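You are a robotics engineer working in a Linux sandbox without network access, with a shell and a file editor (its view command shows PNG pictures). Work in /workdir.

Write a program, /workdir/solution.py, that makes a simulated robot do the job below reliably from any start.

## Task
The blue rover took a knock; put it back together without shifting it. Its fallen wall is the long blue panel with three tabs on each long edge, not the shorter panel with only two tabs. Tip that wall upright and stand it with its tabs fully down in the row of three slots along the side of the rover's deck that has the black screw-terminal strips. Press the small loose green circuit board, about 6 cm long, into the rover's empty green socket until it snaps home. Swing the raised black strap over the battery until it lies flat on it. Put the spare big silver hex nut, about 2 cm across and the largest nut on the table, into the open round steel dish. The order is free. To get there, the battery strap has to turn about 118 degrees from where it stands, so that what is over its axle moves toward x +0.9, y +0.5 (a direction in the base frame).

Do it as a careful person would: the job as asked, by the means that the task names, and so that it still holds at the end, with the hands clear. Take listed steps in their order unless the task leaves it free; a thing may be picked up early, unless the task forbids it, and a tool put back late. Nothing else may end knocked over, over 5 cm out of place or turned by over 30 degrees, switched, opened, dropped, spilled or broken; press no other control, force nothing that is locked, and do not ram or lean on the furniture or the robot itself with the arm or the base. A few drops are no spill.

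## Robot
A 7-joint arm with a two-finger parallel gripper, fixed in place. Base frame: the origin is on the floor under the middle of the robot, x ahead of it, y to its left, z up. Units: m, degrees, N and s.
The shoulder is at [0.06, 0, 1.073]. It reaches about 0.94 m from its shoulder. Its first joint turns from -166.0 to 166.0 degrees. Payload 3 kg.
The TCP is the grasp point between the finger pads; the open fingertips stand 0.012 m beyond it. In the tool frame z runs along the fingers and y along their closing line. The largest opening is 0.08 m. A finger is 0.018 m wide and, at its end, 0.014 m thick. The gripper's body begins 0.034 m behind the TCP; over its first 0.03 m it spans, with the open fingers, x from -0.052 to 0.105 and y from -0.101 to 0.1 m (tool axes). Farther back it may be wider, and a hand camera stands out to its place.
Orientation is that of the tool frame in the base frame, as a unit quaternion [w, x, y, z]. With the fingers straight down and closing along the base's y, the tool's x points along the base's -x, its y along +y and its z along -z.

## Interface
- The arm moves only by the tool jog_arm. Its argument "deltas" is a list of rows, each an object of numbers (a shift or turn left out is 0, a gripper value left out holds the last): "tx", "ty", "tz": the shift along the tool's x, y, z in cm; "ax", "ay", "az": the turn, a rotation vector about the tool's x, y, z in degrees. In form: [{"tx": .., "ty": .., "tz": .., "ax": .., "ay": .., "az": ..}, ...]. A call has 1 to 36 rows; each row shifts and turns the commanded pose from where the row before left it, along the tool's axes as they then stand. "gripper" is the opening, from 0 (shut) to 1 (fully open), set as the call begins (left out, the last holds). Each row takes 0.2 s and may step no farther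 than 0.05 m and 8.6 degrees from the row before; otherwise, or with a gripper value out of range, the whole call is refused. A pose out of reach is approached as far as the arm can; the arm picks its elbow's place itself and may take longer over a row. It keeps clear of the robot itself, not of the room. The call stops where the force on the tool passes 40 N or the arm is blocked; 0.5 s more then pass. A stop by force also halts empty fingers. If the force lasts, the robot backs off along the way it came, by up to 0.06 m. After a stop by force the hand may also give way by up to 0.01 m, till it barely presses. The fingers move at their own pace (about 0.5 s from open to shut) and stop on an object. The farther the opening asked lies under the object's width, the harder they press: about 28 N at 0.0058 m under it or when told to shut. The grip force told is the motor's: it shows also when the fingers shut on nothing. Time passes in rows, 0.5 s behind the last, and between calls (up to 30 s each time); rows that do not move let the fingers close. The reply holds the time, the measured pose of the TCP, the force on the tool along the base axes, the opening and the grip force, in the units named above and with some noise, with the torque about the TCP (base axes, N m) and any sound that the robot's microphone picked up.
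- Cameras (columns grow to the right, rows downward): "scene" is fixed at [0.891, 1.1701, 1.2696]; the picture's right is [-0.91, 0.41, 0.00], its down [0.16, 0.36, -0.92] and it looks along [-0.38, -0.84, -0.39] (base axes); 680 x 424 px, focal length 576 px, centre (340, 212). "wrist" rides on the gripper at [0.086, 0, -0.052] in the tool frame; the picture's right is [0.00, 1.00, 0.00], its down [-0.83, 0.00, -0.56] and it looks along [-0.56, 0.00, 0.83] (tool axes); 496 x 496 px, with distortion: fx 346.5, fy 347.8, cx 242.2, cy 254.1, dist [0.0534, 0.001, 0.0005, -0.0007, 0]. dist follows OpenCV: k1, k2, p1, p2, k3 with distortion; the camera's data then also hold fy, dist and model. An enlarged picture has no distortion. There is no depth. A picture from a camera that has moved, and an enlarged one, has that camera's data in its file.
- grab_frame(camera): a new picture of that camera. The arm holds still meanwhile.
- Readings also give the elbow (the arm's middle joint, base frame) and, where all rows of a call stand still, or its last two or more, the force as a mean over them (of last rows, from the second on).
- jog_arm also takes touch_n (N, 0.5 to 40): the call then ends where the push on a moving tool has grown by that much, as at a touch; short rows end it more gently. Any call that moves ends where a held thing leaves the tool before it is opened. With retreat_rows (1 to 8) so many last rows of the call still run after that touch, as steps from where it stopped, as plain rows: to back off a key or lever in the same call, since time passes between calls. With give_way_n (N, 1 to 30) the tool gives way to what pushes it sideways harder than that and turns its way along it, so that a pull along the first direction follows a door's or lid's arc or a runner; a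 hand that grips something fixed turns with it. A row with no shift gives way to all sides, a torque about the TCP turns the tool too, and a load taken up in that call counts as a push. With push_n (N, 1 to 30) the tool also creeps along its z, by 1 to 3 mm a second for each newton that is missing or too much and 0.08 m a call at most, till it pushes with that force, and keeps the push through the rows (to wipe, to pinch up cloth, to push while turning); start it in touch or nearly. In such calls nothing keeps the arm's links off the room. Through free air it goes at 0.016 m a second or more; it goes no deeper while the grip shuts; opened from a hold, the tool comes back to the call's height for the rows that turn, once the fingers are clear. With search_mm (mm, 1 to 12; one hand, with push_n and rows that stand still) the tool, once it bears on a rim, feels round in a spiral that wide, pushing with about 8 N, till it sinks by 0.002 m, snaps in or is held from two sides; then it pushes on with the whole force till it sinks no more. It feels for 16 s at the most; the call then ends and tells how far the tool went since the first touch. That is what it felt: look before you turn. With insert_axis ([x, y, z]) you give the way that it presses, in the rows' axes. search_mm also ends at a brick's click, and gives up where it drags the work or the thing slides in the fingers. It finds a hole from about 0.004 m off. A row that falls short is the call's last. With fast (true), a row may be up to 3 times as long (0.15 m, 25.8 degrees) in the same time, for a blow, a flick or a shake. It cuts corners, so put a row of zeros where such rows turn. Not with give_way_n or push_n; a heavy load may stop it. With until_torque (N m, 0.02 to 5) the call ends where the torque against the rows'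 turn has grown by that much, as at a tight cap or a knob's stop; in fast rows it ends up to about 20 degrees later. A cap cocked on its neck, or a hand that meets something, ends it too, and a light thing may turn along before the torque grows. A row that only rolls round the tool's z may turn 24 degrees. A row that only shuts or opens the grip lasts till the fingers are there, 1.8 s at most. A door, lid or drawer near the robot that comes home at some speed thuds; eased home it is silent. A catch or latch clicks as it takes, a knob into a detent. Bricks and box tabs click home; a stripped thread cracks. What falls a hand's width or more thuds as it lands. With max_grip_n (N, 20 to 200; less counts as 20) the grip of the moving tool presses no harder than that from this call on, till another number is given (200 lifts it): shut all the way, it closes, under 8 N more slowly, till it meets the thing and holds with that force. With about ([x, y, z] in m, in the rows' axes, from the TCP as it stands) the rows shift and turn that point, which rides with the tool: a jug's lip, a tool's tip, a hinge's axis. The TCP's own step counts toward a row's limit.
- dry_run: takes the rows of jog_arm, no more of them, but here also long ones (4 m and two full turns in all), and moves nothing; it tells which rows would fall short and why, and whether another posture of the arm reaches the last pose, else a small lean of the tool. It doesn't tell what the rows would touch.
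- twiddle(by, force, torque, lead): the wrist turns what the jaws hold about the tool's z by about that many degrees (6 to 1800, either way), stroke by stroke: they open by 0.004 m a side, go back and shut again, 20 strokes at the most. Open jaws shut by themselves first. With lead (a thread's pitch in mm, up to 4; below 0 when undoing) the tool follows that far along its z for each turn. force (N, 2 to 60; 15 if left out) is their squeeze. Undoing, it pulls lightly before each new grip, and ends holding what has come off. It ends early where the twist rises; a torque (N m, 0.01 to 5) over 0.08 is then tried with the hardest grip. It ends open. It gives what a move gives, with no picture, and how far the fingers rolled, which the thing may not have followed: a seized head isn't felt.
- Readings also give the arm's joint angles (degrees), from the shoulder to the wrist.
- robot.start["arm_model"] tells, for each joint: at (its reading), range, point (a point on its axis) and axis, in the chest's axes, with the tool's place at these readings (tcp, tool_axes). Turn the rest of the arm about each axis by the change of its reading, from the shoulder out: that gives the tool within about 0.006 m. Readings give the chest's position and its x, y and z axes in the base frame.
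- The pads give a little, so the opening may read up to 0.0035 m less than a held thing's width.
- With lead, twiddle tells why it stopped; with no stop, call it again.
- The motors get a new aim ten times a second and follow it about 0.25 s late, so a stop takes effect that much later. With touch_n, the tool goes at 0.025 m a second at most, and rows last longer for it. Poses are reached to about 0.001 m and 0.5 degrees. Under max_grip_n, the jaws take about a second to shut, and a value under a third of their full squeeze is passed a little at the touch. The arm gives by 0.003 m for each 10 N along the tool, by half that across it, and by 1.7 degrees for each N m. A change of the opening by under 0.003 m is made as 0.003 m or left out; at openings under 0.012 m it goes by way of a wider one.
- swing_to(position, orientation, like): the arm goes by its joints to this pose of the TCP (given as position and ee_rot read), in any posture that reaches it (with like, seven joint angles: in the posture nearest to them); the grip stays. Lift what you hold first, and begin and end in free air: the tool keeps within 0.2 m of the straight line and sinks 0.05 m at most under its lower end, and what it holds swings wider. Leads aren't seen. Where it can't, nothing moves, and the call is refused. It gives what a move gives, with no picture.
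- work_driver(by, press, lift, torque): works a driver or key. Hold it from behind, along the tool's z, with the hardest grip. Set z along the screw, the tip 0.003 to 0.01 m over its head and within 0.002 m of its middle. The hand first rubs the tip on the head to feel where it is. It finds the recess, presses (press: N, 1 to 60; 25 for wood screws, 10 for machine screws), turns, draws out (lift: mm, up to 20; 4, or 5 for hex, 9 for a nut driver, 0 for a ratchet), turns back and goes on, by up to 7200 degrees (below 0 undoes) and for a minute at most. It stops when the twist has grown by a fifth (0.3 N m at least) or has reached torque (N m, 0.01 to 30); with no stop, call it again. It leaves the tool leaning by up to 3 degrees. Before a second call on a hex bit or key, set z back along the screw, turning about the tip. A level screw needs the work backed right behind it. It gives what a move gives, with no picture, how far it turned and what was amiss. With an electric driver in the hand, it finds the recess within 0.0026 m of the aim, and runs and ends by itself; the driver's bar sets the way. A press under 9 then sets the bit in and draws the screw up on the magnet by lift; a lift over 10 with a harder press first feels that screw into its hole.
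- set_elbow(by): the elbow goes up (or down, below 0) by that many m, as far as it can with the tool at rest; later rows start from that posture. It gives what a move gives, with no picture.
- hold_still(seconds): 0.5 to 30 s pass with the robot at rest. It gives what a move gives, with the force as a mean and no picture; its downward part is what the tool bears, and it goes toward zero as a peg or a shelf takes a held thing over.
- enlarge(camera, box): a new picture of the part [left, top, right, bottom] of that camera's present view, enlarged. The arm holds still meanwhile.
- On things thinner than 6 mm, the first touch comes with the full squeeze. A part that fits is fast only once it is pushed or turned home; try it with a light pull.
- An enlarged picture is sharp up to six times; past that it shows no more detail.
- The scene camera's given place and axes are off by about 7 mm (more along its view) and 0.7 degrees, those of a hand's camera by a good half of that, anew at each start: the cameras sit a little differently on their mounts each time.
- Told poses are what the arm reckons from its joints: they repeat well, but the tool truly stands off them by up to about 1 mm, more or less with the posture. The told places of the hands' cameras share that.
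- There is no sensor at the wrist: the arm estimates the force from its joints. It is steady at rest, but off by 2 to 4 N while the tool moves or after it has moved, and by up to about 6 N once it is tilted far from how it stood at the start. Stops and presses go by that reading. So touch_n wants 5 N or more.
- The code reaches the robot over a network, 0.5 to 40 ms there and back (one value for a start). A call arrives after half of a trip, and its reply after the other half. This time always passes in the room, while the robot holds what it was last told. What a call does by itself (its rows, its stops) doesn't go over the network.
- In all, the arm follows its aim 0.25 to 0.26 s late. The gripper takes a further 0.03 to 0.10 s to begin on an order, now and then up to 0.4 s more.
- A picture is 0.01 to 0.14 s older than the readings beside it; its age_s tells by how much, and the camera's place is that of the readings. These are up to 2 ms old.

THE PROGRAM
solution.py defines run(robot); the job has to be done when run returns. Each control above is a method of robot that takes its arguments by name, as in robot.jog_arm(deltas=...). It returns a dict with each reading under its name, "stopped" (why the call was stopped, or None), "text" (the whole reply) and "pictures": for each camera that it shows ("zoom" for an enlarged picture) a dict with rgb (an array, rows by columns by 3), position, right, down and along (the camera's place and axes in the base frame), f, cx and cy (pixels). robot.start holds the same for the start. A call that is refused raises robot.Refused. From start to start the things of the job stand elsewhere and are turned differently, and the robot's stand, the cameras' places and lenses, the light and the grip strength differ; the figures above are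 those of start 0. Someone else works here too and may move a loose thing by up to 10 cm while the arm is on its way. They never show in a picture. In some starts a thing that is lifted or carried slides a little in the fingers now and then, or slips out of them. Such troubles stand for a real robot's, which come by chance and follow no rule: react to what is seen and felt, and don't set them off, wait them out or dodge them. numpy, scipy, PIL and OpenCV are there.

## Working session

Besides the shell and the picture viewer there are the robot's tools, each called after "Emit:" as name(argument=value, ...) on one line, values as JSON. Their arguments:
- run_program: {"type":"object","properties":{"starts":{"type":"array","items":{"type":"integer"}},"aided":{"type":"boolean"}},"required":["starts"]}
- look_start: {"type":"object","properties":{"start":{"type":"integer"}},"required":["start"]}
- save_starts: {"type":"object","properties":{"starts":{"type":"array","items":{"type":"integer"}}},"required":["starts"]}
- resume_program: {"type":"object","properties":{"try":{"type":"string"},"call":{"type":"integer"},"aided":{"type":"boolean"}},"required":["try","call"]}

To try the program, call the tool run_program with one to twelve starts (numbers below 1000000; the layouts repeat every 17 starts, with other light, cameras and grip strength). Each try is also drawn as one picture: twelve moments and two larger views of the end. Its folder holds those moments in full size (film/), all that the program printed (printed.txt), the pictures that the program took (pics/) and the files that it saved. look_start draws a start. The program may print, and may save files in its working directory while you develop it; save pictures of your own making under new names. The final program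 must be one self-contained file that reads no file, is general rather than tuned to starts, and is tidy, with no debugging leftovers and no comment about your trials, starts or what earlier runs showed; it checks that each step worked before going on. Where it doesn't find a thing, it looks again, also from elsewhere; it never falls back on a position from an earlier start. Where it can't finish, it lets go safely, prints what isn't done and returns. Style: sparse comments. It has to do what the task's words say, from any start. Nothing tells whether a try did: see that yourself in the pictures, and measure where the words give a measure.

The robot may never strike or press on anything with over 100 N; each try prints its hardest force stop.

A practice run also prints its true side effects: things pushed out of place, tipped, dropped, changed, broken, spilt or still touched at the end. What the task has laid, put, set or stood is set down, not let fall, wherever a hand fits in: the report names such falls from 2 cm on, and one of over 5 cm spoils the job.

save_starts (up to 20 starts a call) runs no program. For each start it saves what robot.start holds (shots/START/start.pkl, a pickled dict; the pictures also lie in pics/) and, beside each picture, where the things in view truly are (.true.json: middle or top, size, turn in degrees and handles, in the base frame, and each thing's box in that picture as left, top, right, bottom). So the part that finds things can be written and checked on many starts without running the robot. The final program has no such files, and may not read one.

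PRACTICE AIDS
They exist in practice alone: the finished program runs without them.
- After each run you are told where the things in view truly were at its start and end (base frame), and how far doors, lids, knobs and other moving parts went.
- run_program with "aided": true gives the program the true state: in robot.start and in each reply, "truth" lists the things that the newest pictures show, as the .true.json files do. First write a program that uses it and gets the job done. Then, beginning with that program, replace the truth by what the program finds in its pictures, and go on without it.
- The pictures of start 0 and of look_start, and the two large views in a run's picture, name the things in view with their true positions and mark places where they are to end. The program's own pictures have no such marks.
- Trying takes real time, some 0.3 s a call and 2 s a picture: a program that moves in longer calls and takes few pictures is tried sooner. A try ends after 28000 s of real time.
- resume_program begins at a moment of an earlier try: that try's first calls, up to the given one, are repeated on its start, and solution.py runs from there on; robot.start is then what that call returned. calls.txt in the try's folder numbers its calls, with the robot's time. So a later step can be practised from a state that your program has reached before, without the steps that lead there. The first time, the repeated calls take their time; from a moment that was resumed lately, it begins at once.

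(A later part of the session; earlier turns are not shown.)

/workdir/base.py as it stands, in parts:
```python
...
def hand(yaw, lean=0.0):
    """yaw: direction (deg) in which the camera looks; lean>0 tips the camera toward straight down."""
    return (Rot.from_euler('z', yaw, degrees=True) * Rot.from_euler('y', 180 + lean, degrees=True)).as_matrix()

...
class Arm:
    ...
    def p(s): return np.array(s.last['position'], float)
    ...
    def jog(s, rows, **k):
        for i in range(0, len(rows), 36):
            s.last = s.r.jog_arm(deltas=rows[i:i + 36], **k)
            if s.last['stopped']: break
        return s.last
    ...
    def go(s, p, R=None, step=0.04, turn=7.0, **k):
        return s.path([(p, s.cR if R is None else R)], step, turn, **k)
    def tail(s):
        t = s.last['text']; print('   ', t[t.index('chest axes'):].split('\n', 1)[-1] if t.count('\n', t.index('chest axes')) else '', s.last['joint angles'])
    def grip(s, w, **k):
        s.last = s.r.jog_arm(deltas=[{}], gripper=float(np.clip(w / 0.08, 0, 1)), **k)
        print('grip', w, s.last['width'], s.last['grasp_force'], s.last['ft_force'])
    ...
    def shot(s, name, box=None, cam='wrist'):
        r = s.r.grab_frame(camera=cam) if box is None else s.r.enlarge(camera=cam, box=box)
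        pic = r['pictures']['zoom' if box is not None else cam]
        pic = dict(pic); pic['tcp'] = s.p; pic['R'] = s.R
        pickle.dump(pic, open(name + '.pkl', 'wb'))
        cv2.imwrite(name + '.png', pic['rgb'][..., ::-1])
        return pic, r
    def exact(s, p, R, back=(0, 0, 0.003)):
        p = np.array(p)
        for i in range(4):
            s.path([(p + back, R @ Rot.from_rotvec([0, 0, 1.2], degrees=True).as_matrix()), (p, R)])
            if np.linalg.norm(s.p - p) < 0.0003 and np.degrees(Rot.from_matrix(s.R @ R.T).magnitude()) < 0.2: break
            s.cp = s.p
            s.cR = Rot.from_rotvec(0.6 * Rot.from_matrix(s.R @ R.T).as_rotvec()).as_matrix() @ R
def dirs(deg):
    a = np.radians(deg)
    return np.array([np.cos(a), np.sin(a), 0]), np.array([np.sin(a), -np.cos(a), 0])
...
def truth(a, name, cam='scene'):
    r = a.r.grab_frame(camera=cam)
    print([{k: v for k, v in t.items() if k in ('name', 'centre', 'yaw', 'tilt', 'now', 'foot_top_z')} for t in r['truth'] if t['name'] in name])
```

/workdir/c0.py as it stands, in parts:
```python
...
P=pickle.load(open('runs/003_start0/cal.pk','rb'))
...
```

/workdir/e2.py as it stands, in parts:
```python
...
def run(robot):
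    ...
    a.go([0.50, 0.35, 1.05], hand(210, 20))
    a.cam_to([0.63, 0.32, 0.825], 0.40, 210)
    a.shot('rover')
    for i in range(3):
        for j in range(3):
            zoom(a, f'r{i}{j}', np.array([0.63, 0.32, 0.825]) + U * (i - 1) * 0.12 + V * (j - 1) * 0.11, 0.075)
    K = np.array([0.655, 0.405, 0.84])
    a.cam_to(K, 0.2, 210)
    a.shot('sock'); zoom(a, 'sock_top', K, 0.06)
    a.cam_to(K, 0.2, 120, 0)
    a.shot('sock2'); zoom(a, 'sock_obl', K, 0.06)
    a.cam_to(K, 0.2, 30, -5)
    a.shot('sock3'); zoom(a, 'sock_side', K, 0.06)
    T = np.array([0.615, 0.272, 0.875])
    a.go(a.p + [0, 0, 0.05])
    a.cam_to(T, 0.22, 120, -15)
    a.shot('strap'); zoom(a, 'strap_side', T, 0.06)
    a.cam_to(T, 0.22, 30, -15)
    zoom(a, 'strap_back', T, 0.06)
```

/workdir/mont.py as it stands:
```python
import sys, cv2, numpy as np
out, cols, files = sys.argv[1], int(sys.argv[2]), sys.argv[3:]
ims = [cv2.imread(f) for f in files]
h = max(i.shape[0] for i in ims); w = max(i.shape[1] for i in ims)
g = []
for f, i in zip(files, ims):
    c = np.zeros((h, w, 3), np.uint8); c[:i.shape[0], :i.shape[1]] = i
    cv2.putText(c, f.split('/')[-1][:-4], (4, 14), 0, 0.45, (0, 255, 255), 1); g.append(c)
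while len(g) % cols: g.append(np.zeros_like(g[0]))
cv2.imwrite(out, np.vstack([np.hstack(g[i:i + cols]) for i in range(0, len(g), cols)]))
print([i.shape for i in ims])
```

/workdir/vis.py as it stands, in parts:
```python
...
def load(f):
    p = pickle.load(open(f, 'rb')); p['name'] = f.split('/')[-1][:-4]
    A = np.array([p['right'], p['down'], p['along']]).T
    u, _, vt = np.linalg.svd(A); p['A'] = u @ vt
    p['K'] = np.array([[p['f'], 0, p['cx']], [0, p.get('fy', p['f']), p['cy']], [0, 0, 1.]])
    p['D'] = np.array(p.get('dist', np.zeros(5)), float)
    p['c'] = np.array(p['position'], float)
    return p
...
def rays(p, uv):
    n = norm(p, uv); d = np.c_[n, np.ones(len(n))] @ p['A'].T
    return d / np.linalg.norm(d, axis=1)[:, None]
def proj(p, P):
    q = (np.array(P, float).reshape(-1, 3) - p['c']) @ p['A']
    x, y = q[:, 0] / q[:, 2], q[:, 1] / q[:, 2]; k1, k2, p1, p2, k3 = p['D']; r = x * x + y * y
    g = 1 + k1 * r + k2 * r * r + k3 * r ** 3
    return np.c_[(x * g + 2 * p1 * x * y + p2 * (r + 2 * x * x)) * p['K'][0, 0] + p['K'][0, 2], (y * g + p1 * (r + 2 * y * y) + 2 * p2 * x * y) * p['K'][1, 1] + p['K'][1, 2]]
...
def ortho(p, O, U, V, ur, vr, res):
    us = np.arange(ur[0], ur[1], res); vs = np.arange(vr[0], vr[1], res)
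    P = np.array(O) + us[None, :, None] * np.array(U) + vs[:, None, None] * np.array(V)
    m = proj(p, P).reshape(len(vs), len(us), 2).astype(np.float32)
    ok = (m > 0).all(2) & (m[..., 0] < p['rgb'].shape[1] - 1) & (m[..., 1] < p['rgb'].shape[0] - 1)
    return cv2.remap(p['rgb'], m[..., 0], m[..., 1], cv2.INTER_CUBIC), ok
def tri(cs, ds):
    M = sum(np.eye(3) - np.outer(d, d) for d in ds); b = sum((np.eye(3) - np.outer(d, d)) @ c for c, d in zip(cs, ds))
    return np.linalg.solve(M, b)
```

```bash
cd /workdir; cd $(ls -d runs/* | tail -1); pwd; head -16 printed.txt | cut -c1-250; python3 ../../mont.py ../../v/m.png 3 u0.png u1.png u2.png u3.png u5.png u6.png
```

```text
/workdir/runs/008_start0
go [0.308 0.54  0.91 ] err [0.7 0.  0.6] [-0.14  0.21 -0.51] F [1.8, -0.5, -0.3] w 0.0403 0.1  
go [0.308 0.54  0.84 ] err [-0.4 -0.2  0.5] [-0.34  0.33 -0.26] F [0.2, -0.8, 0.9] w 0.0403 0.1  
go [0.308 0.54  0.84 ] err [0.  0.6 0. ] [-0.04  0.16 -0.1 ] F [-0.2, -1.3, 0.3] w 0.0403 0.1  
go [0.308 0.54  0.84 ] err [ 0.2 -0.5 -0.6] [ 0.02  0.26 -0.16] F [0.2, -2.0, 0.8] w 0.0403 0.1  
go [0.308 0.54  0.84 ] err [0.2 0.2 0.5] [-0.16 -0.04 -0.  ] F [2.2, -0.4, 0.1] w 0.0403 0.1  
go [0.308 0.54  0.793] err [-0.4  0.1  0.4] [-0.06 -0.02 -0.  ] F [0.3, 0.9, -1.4] w 0.0403 0.0  
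grip 0 0.0126 27.8 [0.6, 0.7, -1.2]
go [0.308 0.54  0.85 ] err [-0.5 -0.5 -0.2] [-0.06 -0.02 -0.1 ] F [-0.3, 0.9, -2.9] w 0.0126 28.2  
 0.8503]
ee_rot: [0.001, 0.866, -0.5, 0.001]
ft_force: [0.2, 0.9, -2.9]
mean force: [-0.07, 0.89, -2.81]
ft_torque: [-0.09, -0.02, 0.03]
width: 0.0126
grasp_force: 28.4
joint angles: [45.2, 28.0, 20.3, 117.4, -15.8, 37.1, -44.0]
[(496, 496, 3), (496, 496, 3), (496, 496, 3), (496, 496, 3), (496, 496, 3), (496, 496, 3)]
```

View /workdir/v/m.png

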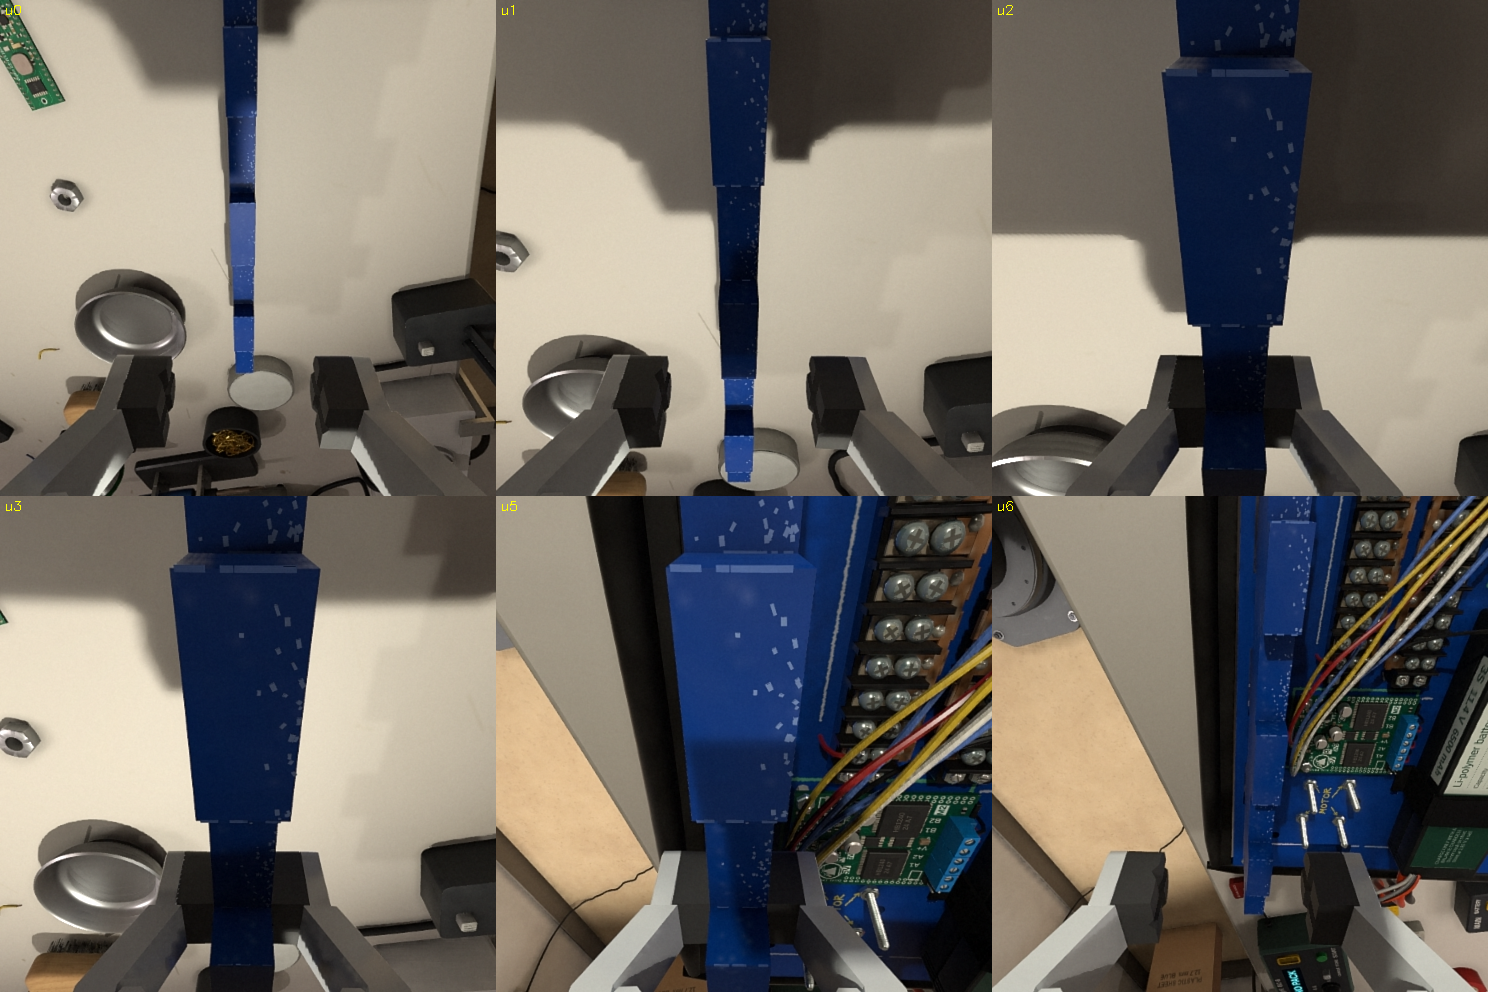

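```bash
cd /workdir; cat > t.py <<'EOF'
from c0 import *
a=np.radians(120.35); U=np.array([np.cos(a),np.sin(a),0]); V=np.array([np.sin(a),-np.cos(a),0])
O=np.array([0.508,0.282,0.])
ur,vr,res=(-0.17,0.20),(-0.04,0.29),0.0005
groups=[[n for n in P if n[0]=='r' and n[1].isdigit()],['slot0','slot1','slot2','slots'],['strap_side','strap'],['sock_top','sock'],['sock_obl','sock2'],['sock_side','sock3']]
zs=np.arange(0.815,0.915,0.001); S=[];C=[]
for z in zs:
    G=[]
    for g in groups:
        im=None
        for n in g:
            i,ok=ortho(P[n],O+[0,0,z],U,V,ur,vr,res)
            if im is None: im,OK=i.copy(),ok
            else: im[~OK]=i[~OK]; OK=OK|ok
        f=np.log(im.astype(np.float32)+10); f=f-f.mean(2,keepdims=True)*0.7
        f=f-cv2.GaussianBlur(f,(0,0),4); f=f/np.sqrt(cv2.GaussianBlur((f*f).sum(2),(0,0),3)+2e-3)[...,None]
        G.append(f*OK[...,None])
        if len(G)==1: C.append(im)
    s=np.sort([cv2.GaussianBlur((G[0]*g).sum(2),(0,0),2.5) for g in G[1:]],0)
    S.append(s[-3:].sum(0))
S=np.array(S); k=S.argmax(0); H=zs[k]; conf=S.max(0)
col=np.take_along_axis(np.array(C),k[None,...,None],0)[0]
hv=cv2.applyColorMap(np.clip((H-0.82)/0.07*255,0,255).astype(np.uint8),cv2.COLORMAP_TURBO)[...,::-1].copy(); hv[conf<1.3]=0
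hv=cv2.resize(hv,None,fx=2,fy=2,interpolation=0)
for y in range(10,H.shape[0],12):
    for x in range(10,H.shape[1],14):
        h=np.where(conf[y-5:y+6,x-6:x+7]>1.5,H[y-5:y+6,x-6:x+7],0); h=np.percentile(h,80)
        if h>0.85: cv2.putText(hv,f'{(h-0.825)*1e3:.0f}',(2*x-8,2*y+4),0,0.35,(255,255,255),1)
for kk in range(-160,300,20):
    q=int((kk*1e-3-ur[0])/res*2); cv2.putText(hv,str(kk),(q-10,12),0,0.4,(255,255,0),1)
    q=int((kk*1e-3-vr[0])/res*2); cv2.putText(hv,str(kk),(0,q+4),0,0.4,(255,255,0),1)
cv2.imwrite('v/m.png',hv[...,::-1])
EOF
time python3 t.py
```

```text
real	1m26.156s
user	2m47.056s
sys	0m2.034s
```

View /workdir/v/m.png

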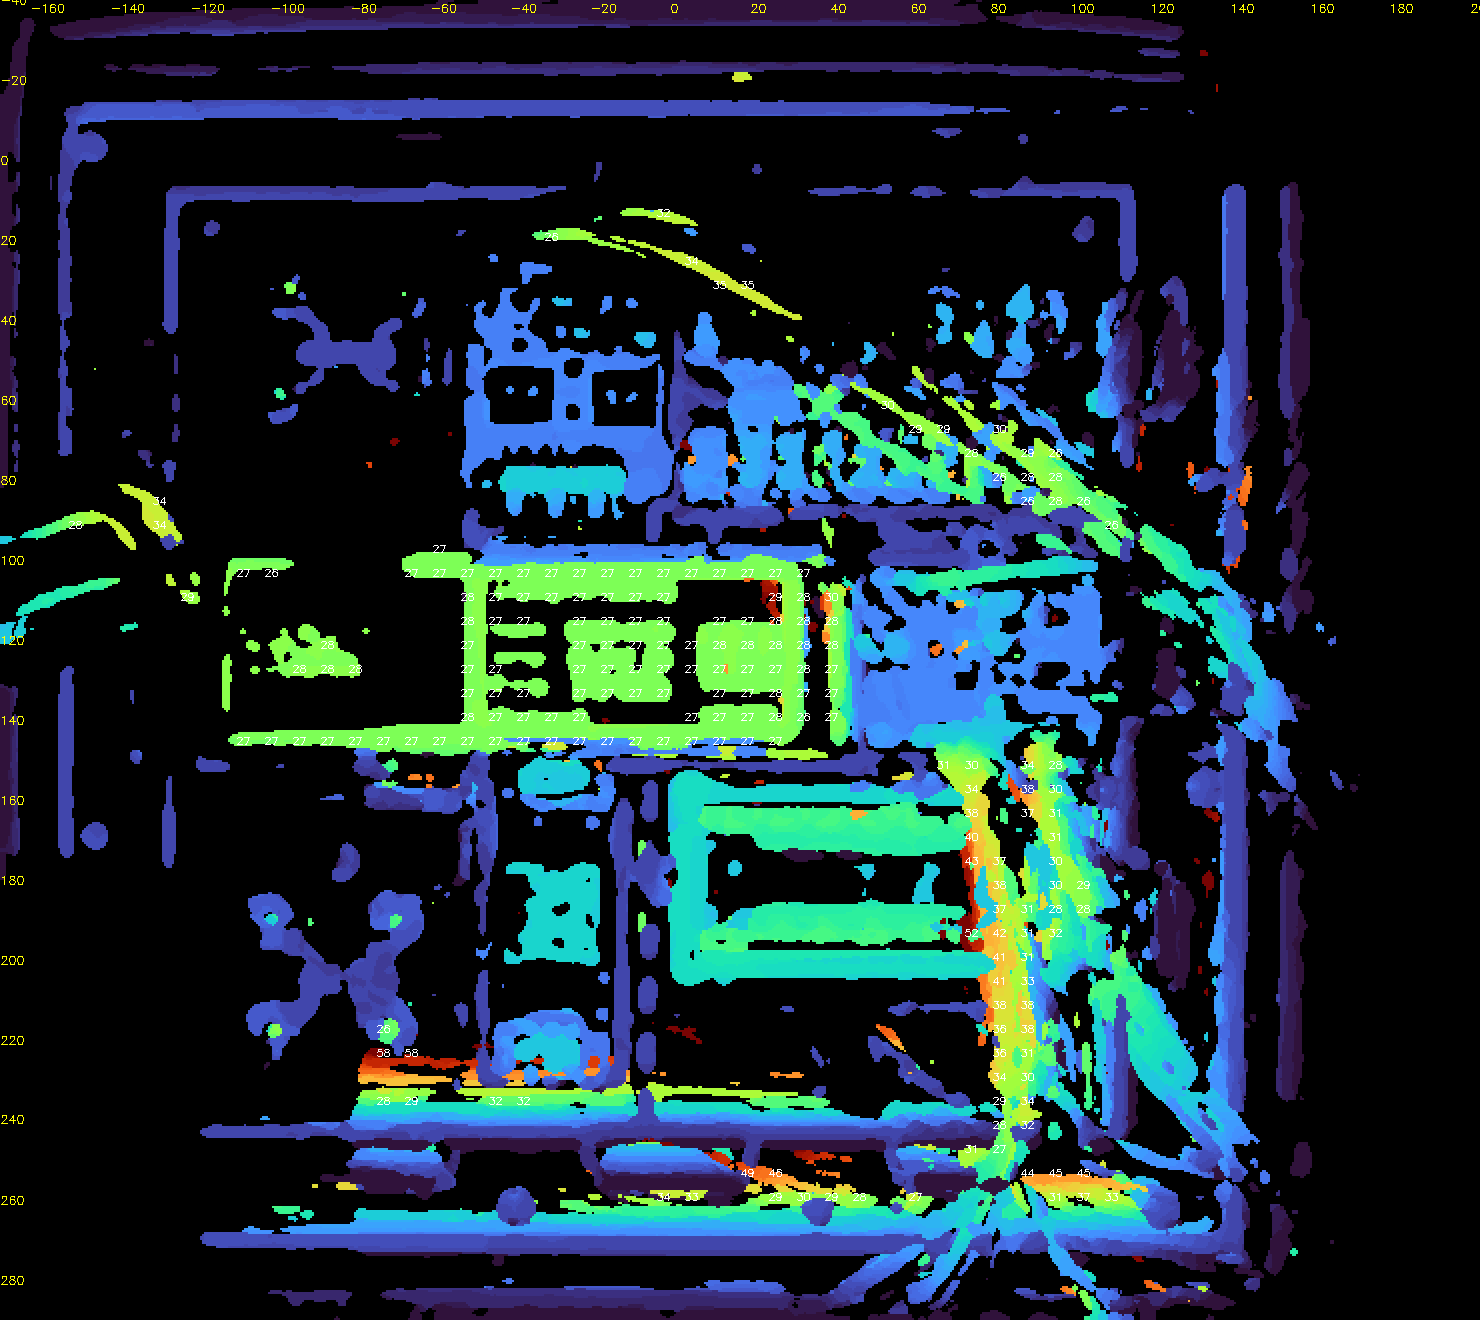

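```bash
cd /workdir; cat > e7.py <<'EOF'
def tell(a):
    print('    ', a.p, a.last['ft_force'], a.last.get('mean force'), {k: v for k, v in a.last.items() if k not in ('text', 'truth', 'pictures', 'clock', 'position', 'ee_rot', 'ft_force', 'ft_torque', 'width', 'grasp_force', 'joint angles', 'elbow', 'chest position', 'chest axes', 'mean force', 'stopped') and 'allow' not in k})
def run(robot):
    a = Arm(robot)
    a.go([0.35, 0.40, 1.05])
    B = np.array([0.446, 0.544, 0.74]); R = hand(-45)
    a.go(B + Z * 0.15, R, gripper=0.035 / 0.08); a.tail()
    a.exact(B + Z * 0.06, R); a.shot('b0')
    a.go(B + Z * 0.017, R, step=0.01)
    a.go(B + Z * 0.008, R, step=0.0012, touch_n=5); tell(a); a.shot('b1')
    a.grip(0); tell(a); a.shot('b2')
    a.go(a.cp + Z * 0.05, step=0.01); a.shot('b3'); truth(a, ['controller module'], 'wrist')
    a.go(B + Z * 0.18)
    U, V = dirs(120.35); R = hand(-59.65)
    K = np.array([0.508, 0.282, 0.825]) + U * 0.0454 + V * 0.1791; print(K)
    a.go(K + Z * 0.095, R); a.shot('b4')
    a.exact(K + Z * 0.042, R); a.shot('b5'); truth(a, ['controller module'], 'wrist')
    a.go(K + Z * 0.028, R, step=0.0012, touch_n=5); tell(a); a.shot('b6'); truth(a, ['controller module'], 'wrist')
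    a.jog([{}] * 5, push_n=10); tell(a); truth(a, ['controller module'], 'wrist')
    a.grip(0.027); tell(a); truth(a, ['controller module'], 'wrist'); a.shot('b7')
    a.cp = a.p; a.go(a.p + Z * 0.04); a.shot('b8'); a.grip(0)
    a.exact(K + Z * 0.045, R)
    a.go(K + Z * 0.028, R, step=0.0012, touch_n=5); tell(a); a.shot('b9')
    for f in (6, 10, 15, 20, 25, 30):
        a.jog([{}] * 5, push_n=f); tell(a); truth(a, ['controller module'], 'wrist')
    a.cp = a.p; a.go(a.p + Z * 0.06, gripper=0.5); a.shot('b10'); truth(a, ['controller module', 'rover chassis'], 'wrist')
EOF
cat base.py e7.py > solution.py
```

```text
(no output)
```

Emit:
run_program(starts=[0], aided=true)

```text
start 0: the program ran to its end; ended at 46 s after 56 calls; force stops 0; side effects: none; picture: runs/009_start0/film.png
truly, at the start (base frame, m): slotted wall panel middle [0.269, 0.518, 0.746], turned -60.0 degrees; far deck slots top [0.508, 0.282, 0.812], turned 120.0 degrees; rover chassis middle [0.574, 0.429, 0.805], turned 120.0 degrees; battery strap middle [0.61, 0.269, 0.88], turned to 120.0 degrees (shut -3.0, open 170.0); nut middle [0.403, 0.615, 0.744], turned 135.0 degrees; steel parts dish middle [0.322, 0.7, 0.752], turned -138.0 degrees; work lamp switch middle [0.113, 0.585, 0.774], slid to 0.008 (shut 0.0, open 0.008); work lamp cord middle [0.077, 0.701, 0.754]
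truly, at the end (base frame, m): slotted wall panel middle [0.269, 0.518, 0.746], turned -60.0 degrees; rover chassis middle [0.575, 0.429, 0.805], turned 120.0 degrees; nut middle [0.403, 0.615, 0.744], turned 135.0 degrees; steel parts dish middle [0.322, 0.7, 0.752], turned -138.0 degrees; controller module middle [0.641, 0.412, 0.849], turned 120.0 degrees; reverse switch middle [0.588, 0.39, 0.837], slid to 0.0 (shut 0.0, open 0.003); caster nut middle [0.602, 0.425, 0.827], turned 120.0 degrees; light switch middle [0.585, 0.388, 0.837], slid to 0.0 (shut 0.0, open 0.003); test button middle [0.577, 0.404, 0.835], slid to -0.0 (shut 0.0, open 0.001); caster nut middle [0.553, 0.397, 0.827], turned 120.0 degrees; rover battery middle [0.636, 0.307, 0.839], turned 120.0 degrees; motor nut middle [0.708, 0.316, 0.827], turned 120.0 degrees; motor nut middle [0.732, 0.328, 0.827], turned 120.0 degrees; timber stand middle [0.63, 0.322, 0.776], turned 120.0 degrees; motor nut middle [0.724, 0.289, 0.827], turned 120.0 degrees; motor nut middle [0.748, 0.302, 0.827], turned 120.0 degrees
truly, parts that move: battery strap turns from -3 (shut) to 170 (open) degrees: 120 at the start, 120 to 120.3 on the way, 120.3 at the end; work lamp switch slides from 0 (shut) to 8 (open) mm: 8 at the start, 8 to 8 on the way, 8 at the end; drive wheel turns from 0 (shut) to 360 (open) degrees: 0 at the start, 0 to 0 on the way, 0 at the end; glue gun trigger slides from 0 (shut) to 8 (open) mm: -0 at the start, -0 to -0 on the way, -0 at the end; glue gun switch slides from 0 (shut) to 8 (open) mm: 0 at the start, 0 to 0 on the way, 0 at the end; reverse switch slides from 0 (shut) to 3 (open) mm: 0 at the start, 0 to 0 on the way, 0 at the end; light switch slides from 0 (shut)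 to 3 (open) mm: 0 at the start, 0 to 0 on the way, 0 at the end; test button slides from 0 (shut) to 1 (open) mm: -0 at the start, -0 to -0 on the way, -0 at the end
ler module', 'centre': [0.64, 0.412, 0.85], 'yaw': 120.0, 'tilt': 0, 'foot_top_z': [0.847, 0.852]}]
go [0.6403 0.4116 0.9004] err [-0.7  0.3 -5.9] [ 0.26 -0.01  0.16] F [0.8, 1.7, -0.7] w 0.0266 0.1  
grip 0 0.0 21.8 [1.2, 0.2, -1.1]
go [0.6396 0.4117 0.87  ] err [-0.1 -0.1 -0.2] [-0.14  0.21  0.06] F [1.1, 0.3, 0.1] w 0.0 22.0  
go [0.6396 0.4117 0.87  ] err [-0.  -0.1  0.1] [-0.1   0.06  0.32] F [-1.0, -0.7, -1.0] w 0.0 21.8  
go [0.6396 0.4117 0.87  ] err [-0.   0.   0.3] [-0.1   0.06 -0.25] F [0.2, 0.2, -0.1] w 0.0 21.9  
go [0.6396 0.4117 0.87  ] err [-0.1  0.  -0.2] [ 0.26 -0.01 -0.1 ] F [0.6, -0.1, 0.7] w 0.0 22.1  
go [0.6396 0.4117 0.853 ] err [-0.1  0.  10.9] [ 0.26 -0.01 -0.1 ] F [0.5, -0.4, 2.3] w 0.0 22.1 stopped in row 8: the force on the tool changed by as much as was aske 
     [0.6395 0.4117 0.8639] [0.5, -0.4, 2.3] None {'stopped in row 8': "the force on the tool changed by as much as was asked; the commanded pose now lies on the row's line, as far along as the tool got"}
     [0.6399 0.4119 0.8637] [-0.7, -1.3, 5.6] [-0.37, -1.04, 5.33] {}
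[{'name': 'controller module', 'centre': [0.641, 0.412, 0.85], 'yaw': 120.0, 'tilt': 0, 'foot_top_z': [0.847, 0.852]}]
     [0.64   0.4118 0.8637] [-2.2, -2.3, 9.1] [-2.13, -2.25, 9.16] {}
[{'name': 'controller module', 'centre': [0.641, 0.412, 0.85], 'yaw': 120.0, 'tilt': 0, 'foot_top_z': [0.847, 0.852]}]
     [0.6402 0.4117 0.8635] [-3.2, -2.0, 15.3] [-3.44, -2.55, 14.23] {}
[{'name': 'controller module', 'centre': [0.641, 0.412, 0.85], 'yaw': 120.0, 'tilt': 0, 'foot_top_z': [0.847, 0.852]}]
     [0.6403 0.4116 0.8623] [-6.7, -5.1, 19.0] [-6.36, -4.85, 18.41] {'heard': 'snap'}
[{'name': 'controller module', 'centre': [0.641, 0.412, 0.849], 'yaw': 120.0, 'tilt': 0, 'foot_top_z': [0.846, 0.851]}]
     [0.6405 0.4117 0.8623] [-8.3, -6.1, 24.4] [-8.36, -6.3, 23.86] {}
[{'name': 'controller module', 'centre': [0.641, 0.412, 0.849], 'yaw': 120.0, 'tilt': 0, 'foot_top_z': [0.846, 0.851]}]
     [0.6407 0.4119 0.8622] [-9.3, -5.9, 30.7] [-8.99, -5.67, 29.39] {}
[{'name': 'controller module', 'centre': [0.641, 0.412, 0.849], 'yaw': 120.0, 'tilt': 0, 'foot_top_z': [0.846, 0.851]}]
go [0.6407 0.4119 0.9222] err [ -1.9  -0.4 -17. ] [ 0.26 -0.01 -0.19] F [0.5, 0.4, -1.8] w 0.04 0.0  
[{'name': 'rover chassis', 'centre': [0.575, 0.429, 0.805], 'yaw': 120.0, 'tilt': 0, 'foot_top_z': [0.739, 0.87]}, {'name': 'controller module', 'centre': [0.641, 0.412, 0.849], 'yaw': 120.0, 'tilt': 0, 'foot_top_z': [0.846, 0.851]}]
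```

```bash
cd /workdir; cd $(ls -d runs/* | tail -1); pwd; head -30 printed.txt | cut -c1-200; python3 ../../mont.py ../../v/m.png 4 b0.png b1.png b3.png b4.png b6.png b7.png b8.png b10.png
```

```text
/workdir/runs/009_start0
go [0.35 0.4  1.05] err [ 0.4 -0.6  0.2] [0.   0.11 0.  ] F [0.1, -0.1, -0.8] w 0.0799 0.2  
go [0.446 0.544 0.89 ] err [ 0.4 -0.2  0.4] [-0.11  0.04  0.08] F [1.1, 0.5, 0.2] w 0.0353 0.1  
     [56.7, 32.7, -2.3, 99.6, 1.7, 47.9, 98.5]
go [0.446 0.544 0.8  ] err [ 0.2 -0.2 -0.2] [ 0.04  0.11 -0.13] F [0.2, -0.4, 0.7] w 0.0353 0.2  
go [0.446 0.544 0.8  ] err [-0.8  0.3  0.1] [ 0.11 -0.04 -0.13] F [0.9, 0.7, 1.3] w 0.0353 0.0  
go [0.446 0.544 0.8  ] err [ 0.6 -0.3  0.3] [ 0.11 -0.04 -0.03] F [-1.0, -0.4, 0.2] w 0.0353 0.0  
go [0.446 0.544 0.8  ] err [ 0.2 -0.2 -0.4] [-0.27  0.24 -0.03] F [0.8, 0.6, 0.5] w 0.0353 0.1  
go [0.446 0.544 0.757] err [0.  0.5 0.4] [ 0.04  0.11 -0.03] F [0.6, 1.2, 0.0] w 0.0353 0.1  
go [0.446 0.544 0.748] err [-0.2  0.8  4.5] [ 0.04  0.11 -0.03] F [-0.1, 0.9, 0.6] w 0.0353 0.0 stopped in row 8: the force on the tool changed by as much as was aske 
     [0.4458 0.5448 0.7525] [-0.1, 0.9, 0.6] None {'stopped in row 8': "the force on the tool changed by as much as was asked; the commanded pose now lies on the row's line, as far along as the tool g
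grip 0 0.0194 28.1 [0.1, 0.8, 0.0]
     [0.4457 0.5448 0.7525] [0.1, 0.8, 0.0] [0.07, 0.89, 0.21] {}
go [0.4458 0.5448 0.8025] err [-0.2 -0.3 -0.3] [ 0.04  0.11 -0.03] F [0.3, 0.2, -1.0] w 0.0194 27.7  
[{'name': 'controller module', 'centre': [0.446, 0.544, 0.793], 'yaw': 135.0, 'tilt': 1, 'foot_top_z': [0.79, 0.796]}]
go [0.446 0.544 0.92 ] err [-0.8 -0.9 -0.4] [ 0.04  0.11 -0.03] F [-0.2, -0.3, 0.7] w 0.0194 28.5  
[0.63961548 0.41167396 0.825     ]
go [0.6396 0.4117 0.92  ] err [0.3 1.7 0.1] [-0.16 -0.04  0.42] F [1.8, 0.2, 0.2] w 0.0194 27.5  
go [0.6396 0.4117 0.867 ] err [ 1.1 -0.8  0.2] [-0.21 -0.14  0.22] F [0.7, 0.0, 0.7] w 0.0194 27.9  
go [0.6396 0.4117 0.867 ] err [-0.6  0.4  0.8] [-0.16 -0.04 -0.25] F [1.2, 0.2, 0.0] w 0.0194 27.8  
go [0.6396 0.4117 0.867 ] err [-0.  -0.1 -0.3] [ 0.14 -0.21 -0.1 ] F [1.3, 0.6, -0.6] w 0.0194 27.9  
go [0.6396 0.4117 0.867 ] err [ 0.4 -0.4  0.1] [ 0.26 -0.01  0.16] F [-0.6, 1.5, -0.5] w 0.0194 28.2  
[{'name': 'controller module', 'centre': [0.64, 0.411, 0.858], 'yaw': 120.0, 'tilt': 1, 'foot_top_z': [0.856, 0.861]}]
go [0.6396 0.4117 0.853 ] err [ 0.6 -0.1  7.3] [ 0.26 -0.01  0.16] F [-0.3, 0.7, 0.1] w 0.0194 28.3 stopped in row 9: the force on the tool changed by as much as was aske 
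     [0.6402 0.4116 0.8603] [-0.3, 0.7, 0.1] None {'stopped in row 9': "the force on the tool changed by as much as was asked; the commanded pose now lies on the row's line, as far along as the tool g
[{'name': 'controller module', 'centre': [0.64, 0.412, 0.851], 'yaw': 120.0, 'tilt': 1, 'foot_top_z': [0.849, 0.854]}]
     [0.6402 0.4117 0.8603] [-3.7, -2.0, 10.2] [-3.39, -1.7, 9.25] {}
[{'name': 'controller module', 'centre': [0.64, 0.412, 0.851], 'yaw': 120.0, 'tilt': 1, 'foot_top_z': [0.849, 0.854]}]
grip 0.027 0.0266 0.1 [-0.6, 0.2, 0.1]
     [0.6403 0.4116 0.8604] [-0.6, 0.2, 0.1] [-0.53, 0.25, 0.16] {}
[{'name': 'controller module', 'centre': [0.64, 0.412, 0.85], 'yaw': 120.0, 'tilt': 0, 'foot_top_z': [0.847, 0.852]}]
[(496, 496, 3), (496, 496, 3), (496, 496, 3), (496, 496, 3), (496, 496, 3), (496, 496, 3), (496, 496, 3), (496, 496, 3)]
```

View /workdir/v/m.png

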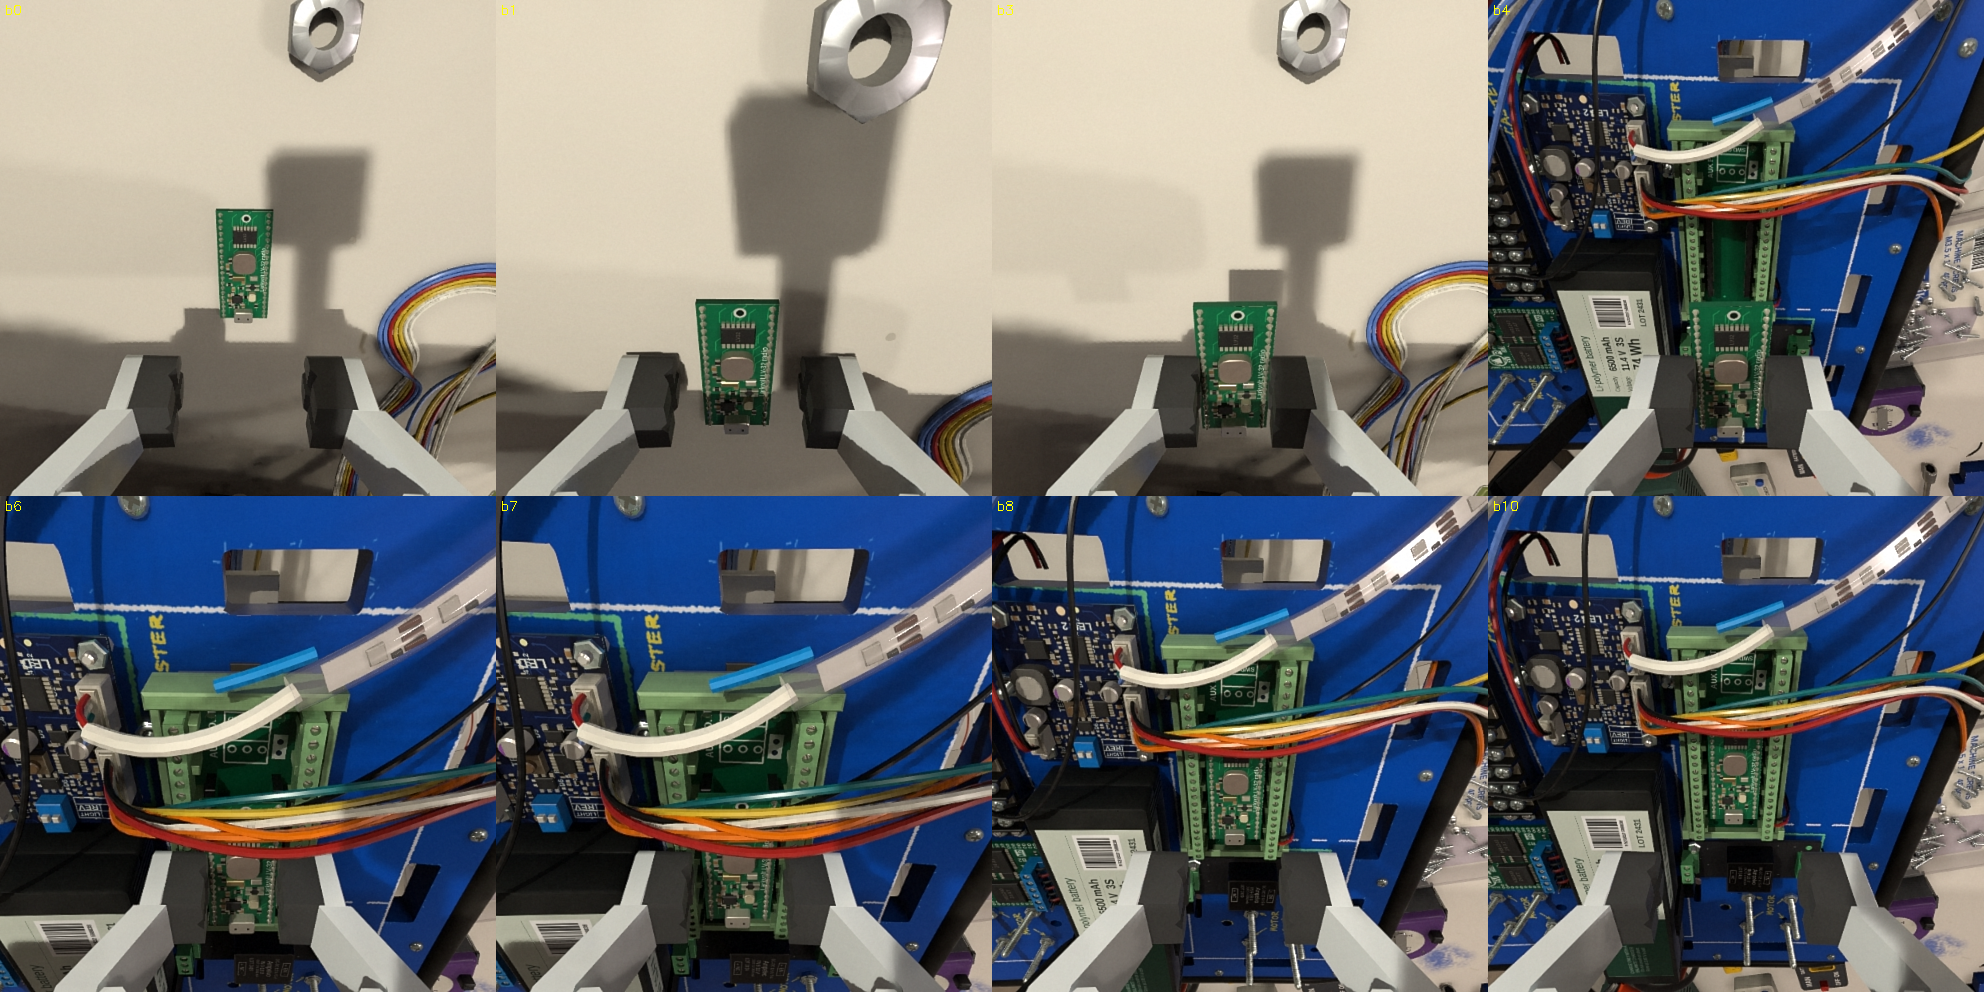

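```bash
cd /workdir; cat > t.py <<'EOF'
from vis import *
import json
def sc(s):
    d=pickle.load(open(f'shots/{s}/start.pkl','rb')); p=d['pictures']['scene']; pickle.dump(p,open('/tmp/x.pkl','wb')); p=load('/tmp/x.pkl')
    t=[t for t in json.load(open(f'shots/{s}/pics/000_scene.true.json'))['things'] if t['name']=='rover chassis'][0]
    p['c']=p['c']-np.array(t['centre'])+[0.574,0.429,0.805]; return p
for obs in ({16:(412,37),2:(603,20),14:(395,6),11:(495,5)},{16:(412,235),2:(548,262),14:(393,210),11:(474,226),0:(614,280),15:(425,412)}):
    ps=[sc(s) for s in obs]; X=tri([p['c'] for p in ps],[rays(p,[o])[0] for p,o in zip(ps,obs.values())]); print(X,[np.round(proj(p,X)[0]) for p in ps])
EOF
python3 t.py; sed -n 1,30p runs/009_start0/calls.txt | tr '\n' ';'
cat > e8.py <<'EOF'
def tell(a):
    print('    ', a.p, a.last['ft_force'], a.last.get('heard'))
def run(robot):
    a = Arm(robot)
    U, V = dirs(120.35); R = hand(YAW)
    K = np.array([0.508, 0.282, 0.825]) + U * 0.0454 + V * 0.1791
    a.go(K + Z * 0.095, hand(-59.65))
    if YAW > 0: a.go(K + Z * 0.095, hand(30)); a.go(K + Z * 0.095, R)
    K1 = K + U * DU + V * DV
    a.exact(K1 + Z * 0.042, R)
    a.go(K1 + Z * 0.028, R, step=0.0012, touch_n=5); tell(a)
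    a.grip(0.027); tell(a); truth(a, ['controller module'], 'wrist')
    a.go(a.p + Z * 0.03); a.grip(0)
    a.go(K + Z * 0.045, R)
    a.go(K + Z * 0.028, R, step=0.0012, touch_n=5); tell(a)
    for f in (10, 15, 20, 25, 30):
        a.jog([{}] * 5, push_n=f); tell(a)
        if a.last.get('heard'): break
    a.cp = a.p; a.go(a.p + Z * 0.08, gripper=0.5); a.shot('b10'); truth(a, ['controller module', 'rover chassis'], 'wrist')
EOF
(cat base.py; echo "YAW, DU, DV = 120.35, 0.0, 0.0"; cat e8.py) > solution.py
```

```text
[-0.01631679  0.56721479  1.21302398] [array([414.,  35.]), array([605.,  18.]), array([394.,   8.]), array([492.,   6.])]
[0.09115306 0.56128806 0.76511815] [array([411., 236.]), array([550., 257.]), array([395., 209.]), array([467., 223.]), array([612., 278.]), array([411., 431.])]
1 2.1 s jog_arm;2 4.0 s jog_arm;3 5.4 s jog_arm;4 6.3 s jog_arm;5 7.3 s jog_arm;6 8.2 s jog_arm;7 8.3 s grab_frame;8 9.8 s jog_arm;9 12.1 s jog_arm;10 12.1 s grab_frame;11 13.0 s jog_arm;12 13.1 s grab_frame;13 14.8 s jog_arm;14 14.9 s grab_frame;15 14.9 s grab_frame;16 16.1 s jog_arm;17 17.8 s jog_arm;18 17.9 s grab_frame;19 19.0 s jog_arm;20 20.0 s jog_arm;21 20.9 s jog_arm;22 21.9 s jog_arm;23 21.9 s grab_frame;24 22.0 s grab_frame;25 24.3 s jog_arm;26 24.4 s grab_frame;27 24.4 s grab_frame;28 26.0 s jog_arm;29 26.0 s grab_frame;30 27.7 s jog_arm;
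```

Emit:
resume_program(try="009_start0", call=18, aided=true)

```text
start 0: the program ran to its end; ended at 42 s after 19 calls; force stops 0; side effects: none; picture: runs/010_start0/film.png
truly, at the start (base frame, m): slotted wall panel middle [0.269, 0.518, 0.746], turned -60.0 degrees; far deck slots top [0.508, 0.282, 0.812], turned 120.0 degrees; rover chassis middle [0.574, 0.429, 0.805], turned 120.0 degrees; battery strap middle [0.61, 0.269, 0.88], turned to 120.0 degrees (shut -3.0, open 170.0); nut middle [0.403, 0.615, 0.744], turned 135.0 degrees; steel parts dish middle [0.322, 0.7, 0.752], turned -138.0 degrees; work lamp switch middle [0.113, 0.585, 0.774], slid to 0.008 (shut 0.0, open 0.008); work lamp cord middle [0.077, 0.701, 0.754]
truly, at the end (base frame, m): slotted wall panel middle [0.269, 0.518, 0.746], turned -60.0 degrees; rover chassis middle [0.574, 0.429, 0.805], turned 120.0 degrees; battery strap middle [0.61, 0.269, 0.88], turned to 120.1 degrees (shut -3.0, open 170.0); nut middle [0.403, 0.615, 0.744], turned 135.0 degrees; steel parts dish middle [0.322, 0.7, 0.752], turned -138.0 degrees; controller module middle [0.64, 0.412, 0.849], turned -60.0 degrees; reverse switch middle [0.588, 0.39, 0.837], slid to 0.0 (shut 0.0, open 0.003); light switch middle [0.585, 0.388, 0.837], slid to 0.0 (shut 0.0, open 0.003); caster nut middle [0.601, 0.425, 0.827], turned 120.0 degrees; test button middle [0.577, 0.404, 0.835], slid to -0.0 (shut 0.0, open 0.001); caster nut middle [0.553, 0.397, 0.827], turned 120.0 degrees; rover battery middle [0.636, 0.307, 0.839], turned 120.0 degrees; timber stand middle [0.63, 0.321, 0.776], turned 120.0 degrees; drive wheel middle [0.764, 0.33, 0.778], turned to 0.0 degrees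 (shut 0.0, open 360.0); zip bag middle [0.777, 0.49, 0.742], its own corners [[0.822, 0.506, 0.74], [0.789, 0.536, 0.74], [0.732, 0.473, 0.74], [0.763, 0.444, 0.74]], 100% lying open; cutting bit card middle [0.735, 0.538, 0.743], turned 136.0 degrees
truly, parts that move: battery strap turns from -3 (shut) to 170 (open) degrees: 120 at the start, 120 to 120.1 on the way, 120.1 at the end; work lamp switch slides from 0 (shut) to 8 (open) mm: 8 at the start, 8 to 8 on the way, 8 at the end; drive wheel turns from 0 (shut) to 360 (open) degrees: 0 at the start, 0 to 0 on the way, 0 at the end; glue gun trigger slides from 0 (shut) to 8 (open) mm: -0 at the start, -0 to -0 on the way, -0 at the end; glue gun switch slides from 0 (shut) to 8 (open) mm: 0 at the start, 0 to 0 on the way, 0 at the end; drive wheel turns from 0 (shut) to 360 (open) degrees: 0 at the start, 0 to 0 on the way, 0 at the end; drive wheel turns from 0 (shut) to 360 (open) degrees: 0 at the start, 0 to 0 on the way, 0 at the end; reverse switch slides from 0 (shut) to 3 (open) mm: 0 at the start, 0 to 0 on the way, 0 at the end
go [0.6396 0.4117 0.92  ] err [0.4 0.2 0.3] [ 0.01  0.26 -0.1 ] F [1.8, -2.5, 0.2] w 0.0194 27.8  
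go [0.6396 0.4117 0.92  ] err [ 0.2 -0.1  0.5] [-0.17  0.19 -0.34] F [-1.1, 0.4, -0.4] w 0.0194 27.8  
go [0.6396 0.4117 0.92  ] err [ 0.1 -0.2  0.4] [-0.04  0.16 -0.76] F [1.3, 0.3, -0.2] w 0.0194 28.1  
go [0.6396 0.4117 0.867 ] err [-0.  -0.5  0.5] [ 0.01  0.26 -0.25] F [1.2, 0.9, -0.6] w 0.0194 28.2  
go [0.6396 0.4117 0.867 ] err [ 0.1  0.4 -0.2] [ 0.01  0.26 -0.25] F [0.5, 0.6, 0.3] w 0.0194 28.3  
go [0.6396 0.4117 0.867 ] err [-0.1  0.2  0. ] [ 0.14 -0.21 -0.19] F [0.2, -0.1, -1.0] w 0.0194 27.6  
go [0.6396 0.4117 0.867 ] err [-0.3  0.   0.7] [ 0.2  -0.11 -0.1 ] F [0.3, 1.0, -0.2] w 0.0194 27.9  
go [0.6396 0.4117 0.853 ] err [-0.   0.2  7.4] [ 0.14 -0.21 -0.1 ] F [1.0, 0.6, 0.3] w 0.0194 27.7 stopped in row 10: the force on the tool changed by as much as was ask 
     [0.6396 0.4119 0.8604] [1.0, 0.6, 0.3] None
grip 0.027 0.0266 0.0 [-0.2, 0.3, 0.5]
     [0.6394 0.4111 0.8603] [-0.2, 0.3, 0.5] None
[{'name': 'controller module', 'centre': [0.64, 0.412, 0.85], 'yaw': -60.0, 'tilt': 0, 'foot_top_z': [0.847, 0.852]}]
go [0.6394 0.4111 0.8903] err [-0.2 -1.   0.4] [-0.16 -0.04  0.32] F [1.2, -0.1, 0.8] w 0.0266 0.1  
grip 0 0.0 22.0 [1.1, 0.3, 0.8]
go [0.6396 0.4117 0.87  ] err [ 0.1 -0.5 -0.7] [-0.16 -0.04  0.32] F [1.3, -0.1, 0.7] w 0.0 22.1  
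go [0.6396 0.4117 0.853 ] err [ 0.1 -0.7 10.8] [-0.16 -0.04  0.32] F [2.0, -1.0, -1.1] w 0.0 22.3 stopped in row 8: the force on the tool changed by as much as was aske 
     [0.6397 0.411  0.8638] [2.0, -1.0, -1.1] None
     [0.6402 0.4114 0.8635] [1.4, -3.0, 9.1] None
     [0.6401 0.4114 0.8625] [-3.8, -5.6, 12.9] snap
go [0.6401 0.4114 0.9425] err [-0.8 -0.3 -8.4] [-0.01 -0.26  0.32] F [1.5, 0.8, -0.3] w 0.04 0.1  
[{'name': 'rover chassis', 'centre': [0.574, 0.429, 0.805], 'yaw': 120.0, 'tilt': 0, 'foot_top_z': [0.739, 0.87]}, {'name': 'controller module', 'centre': [0.64, 0.412, 0.849], 'yaw': -60.0, 'tilt': 0, 'foot_top_z': [0.846, 0.851]}]
```

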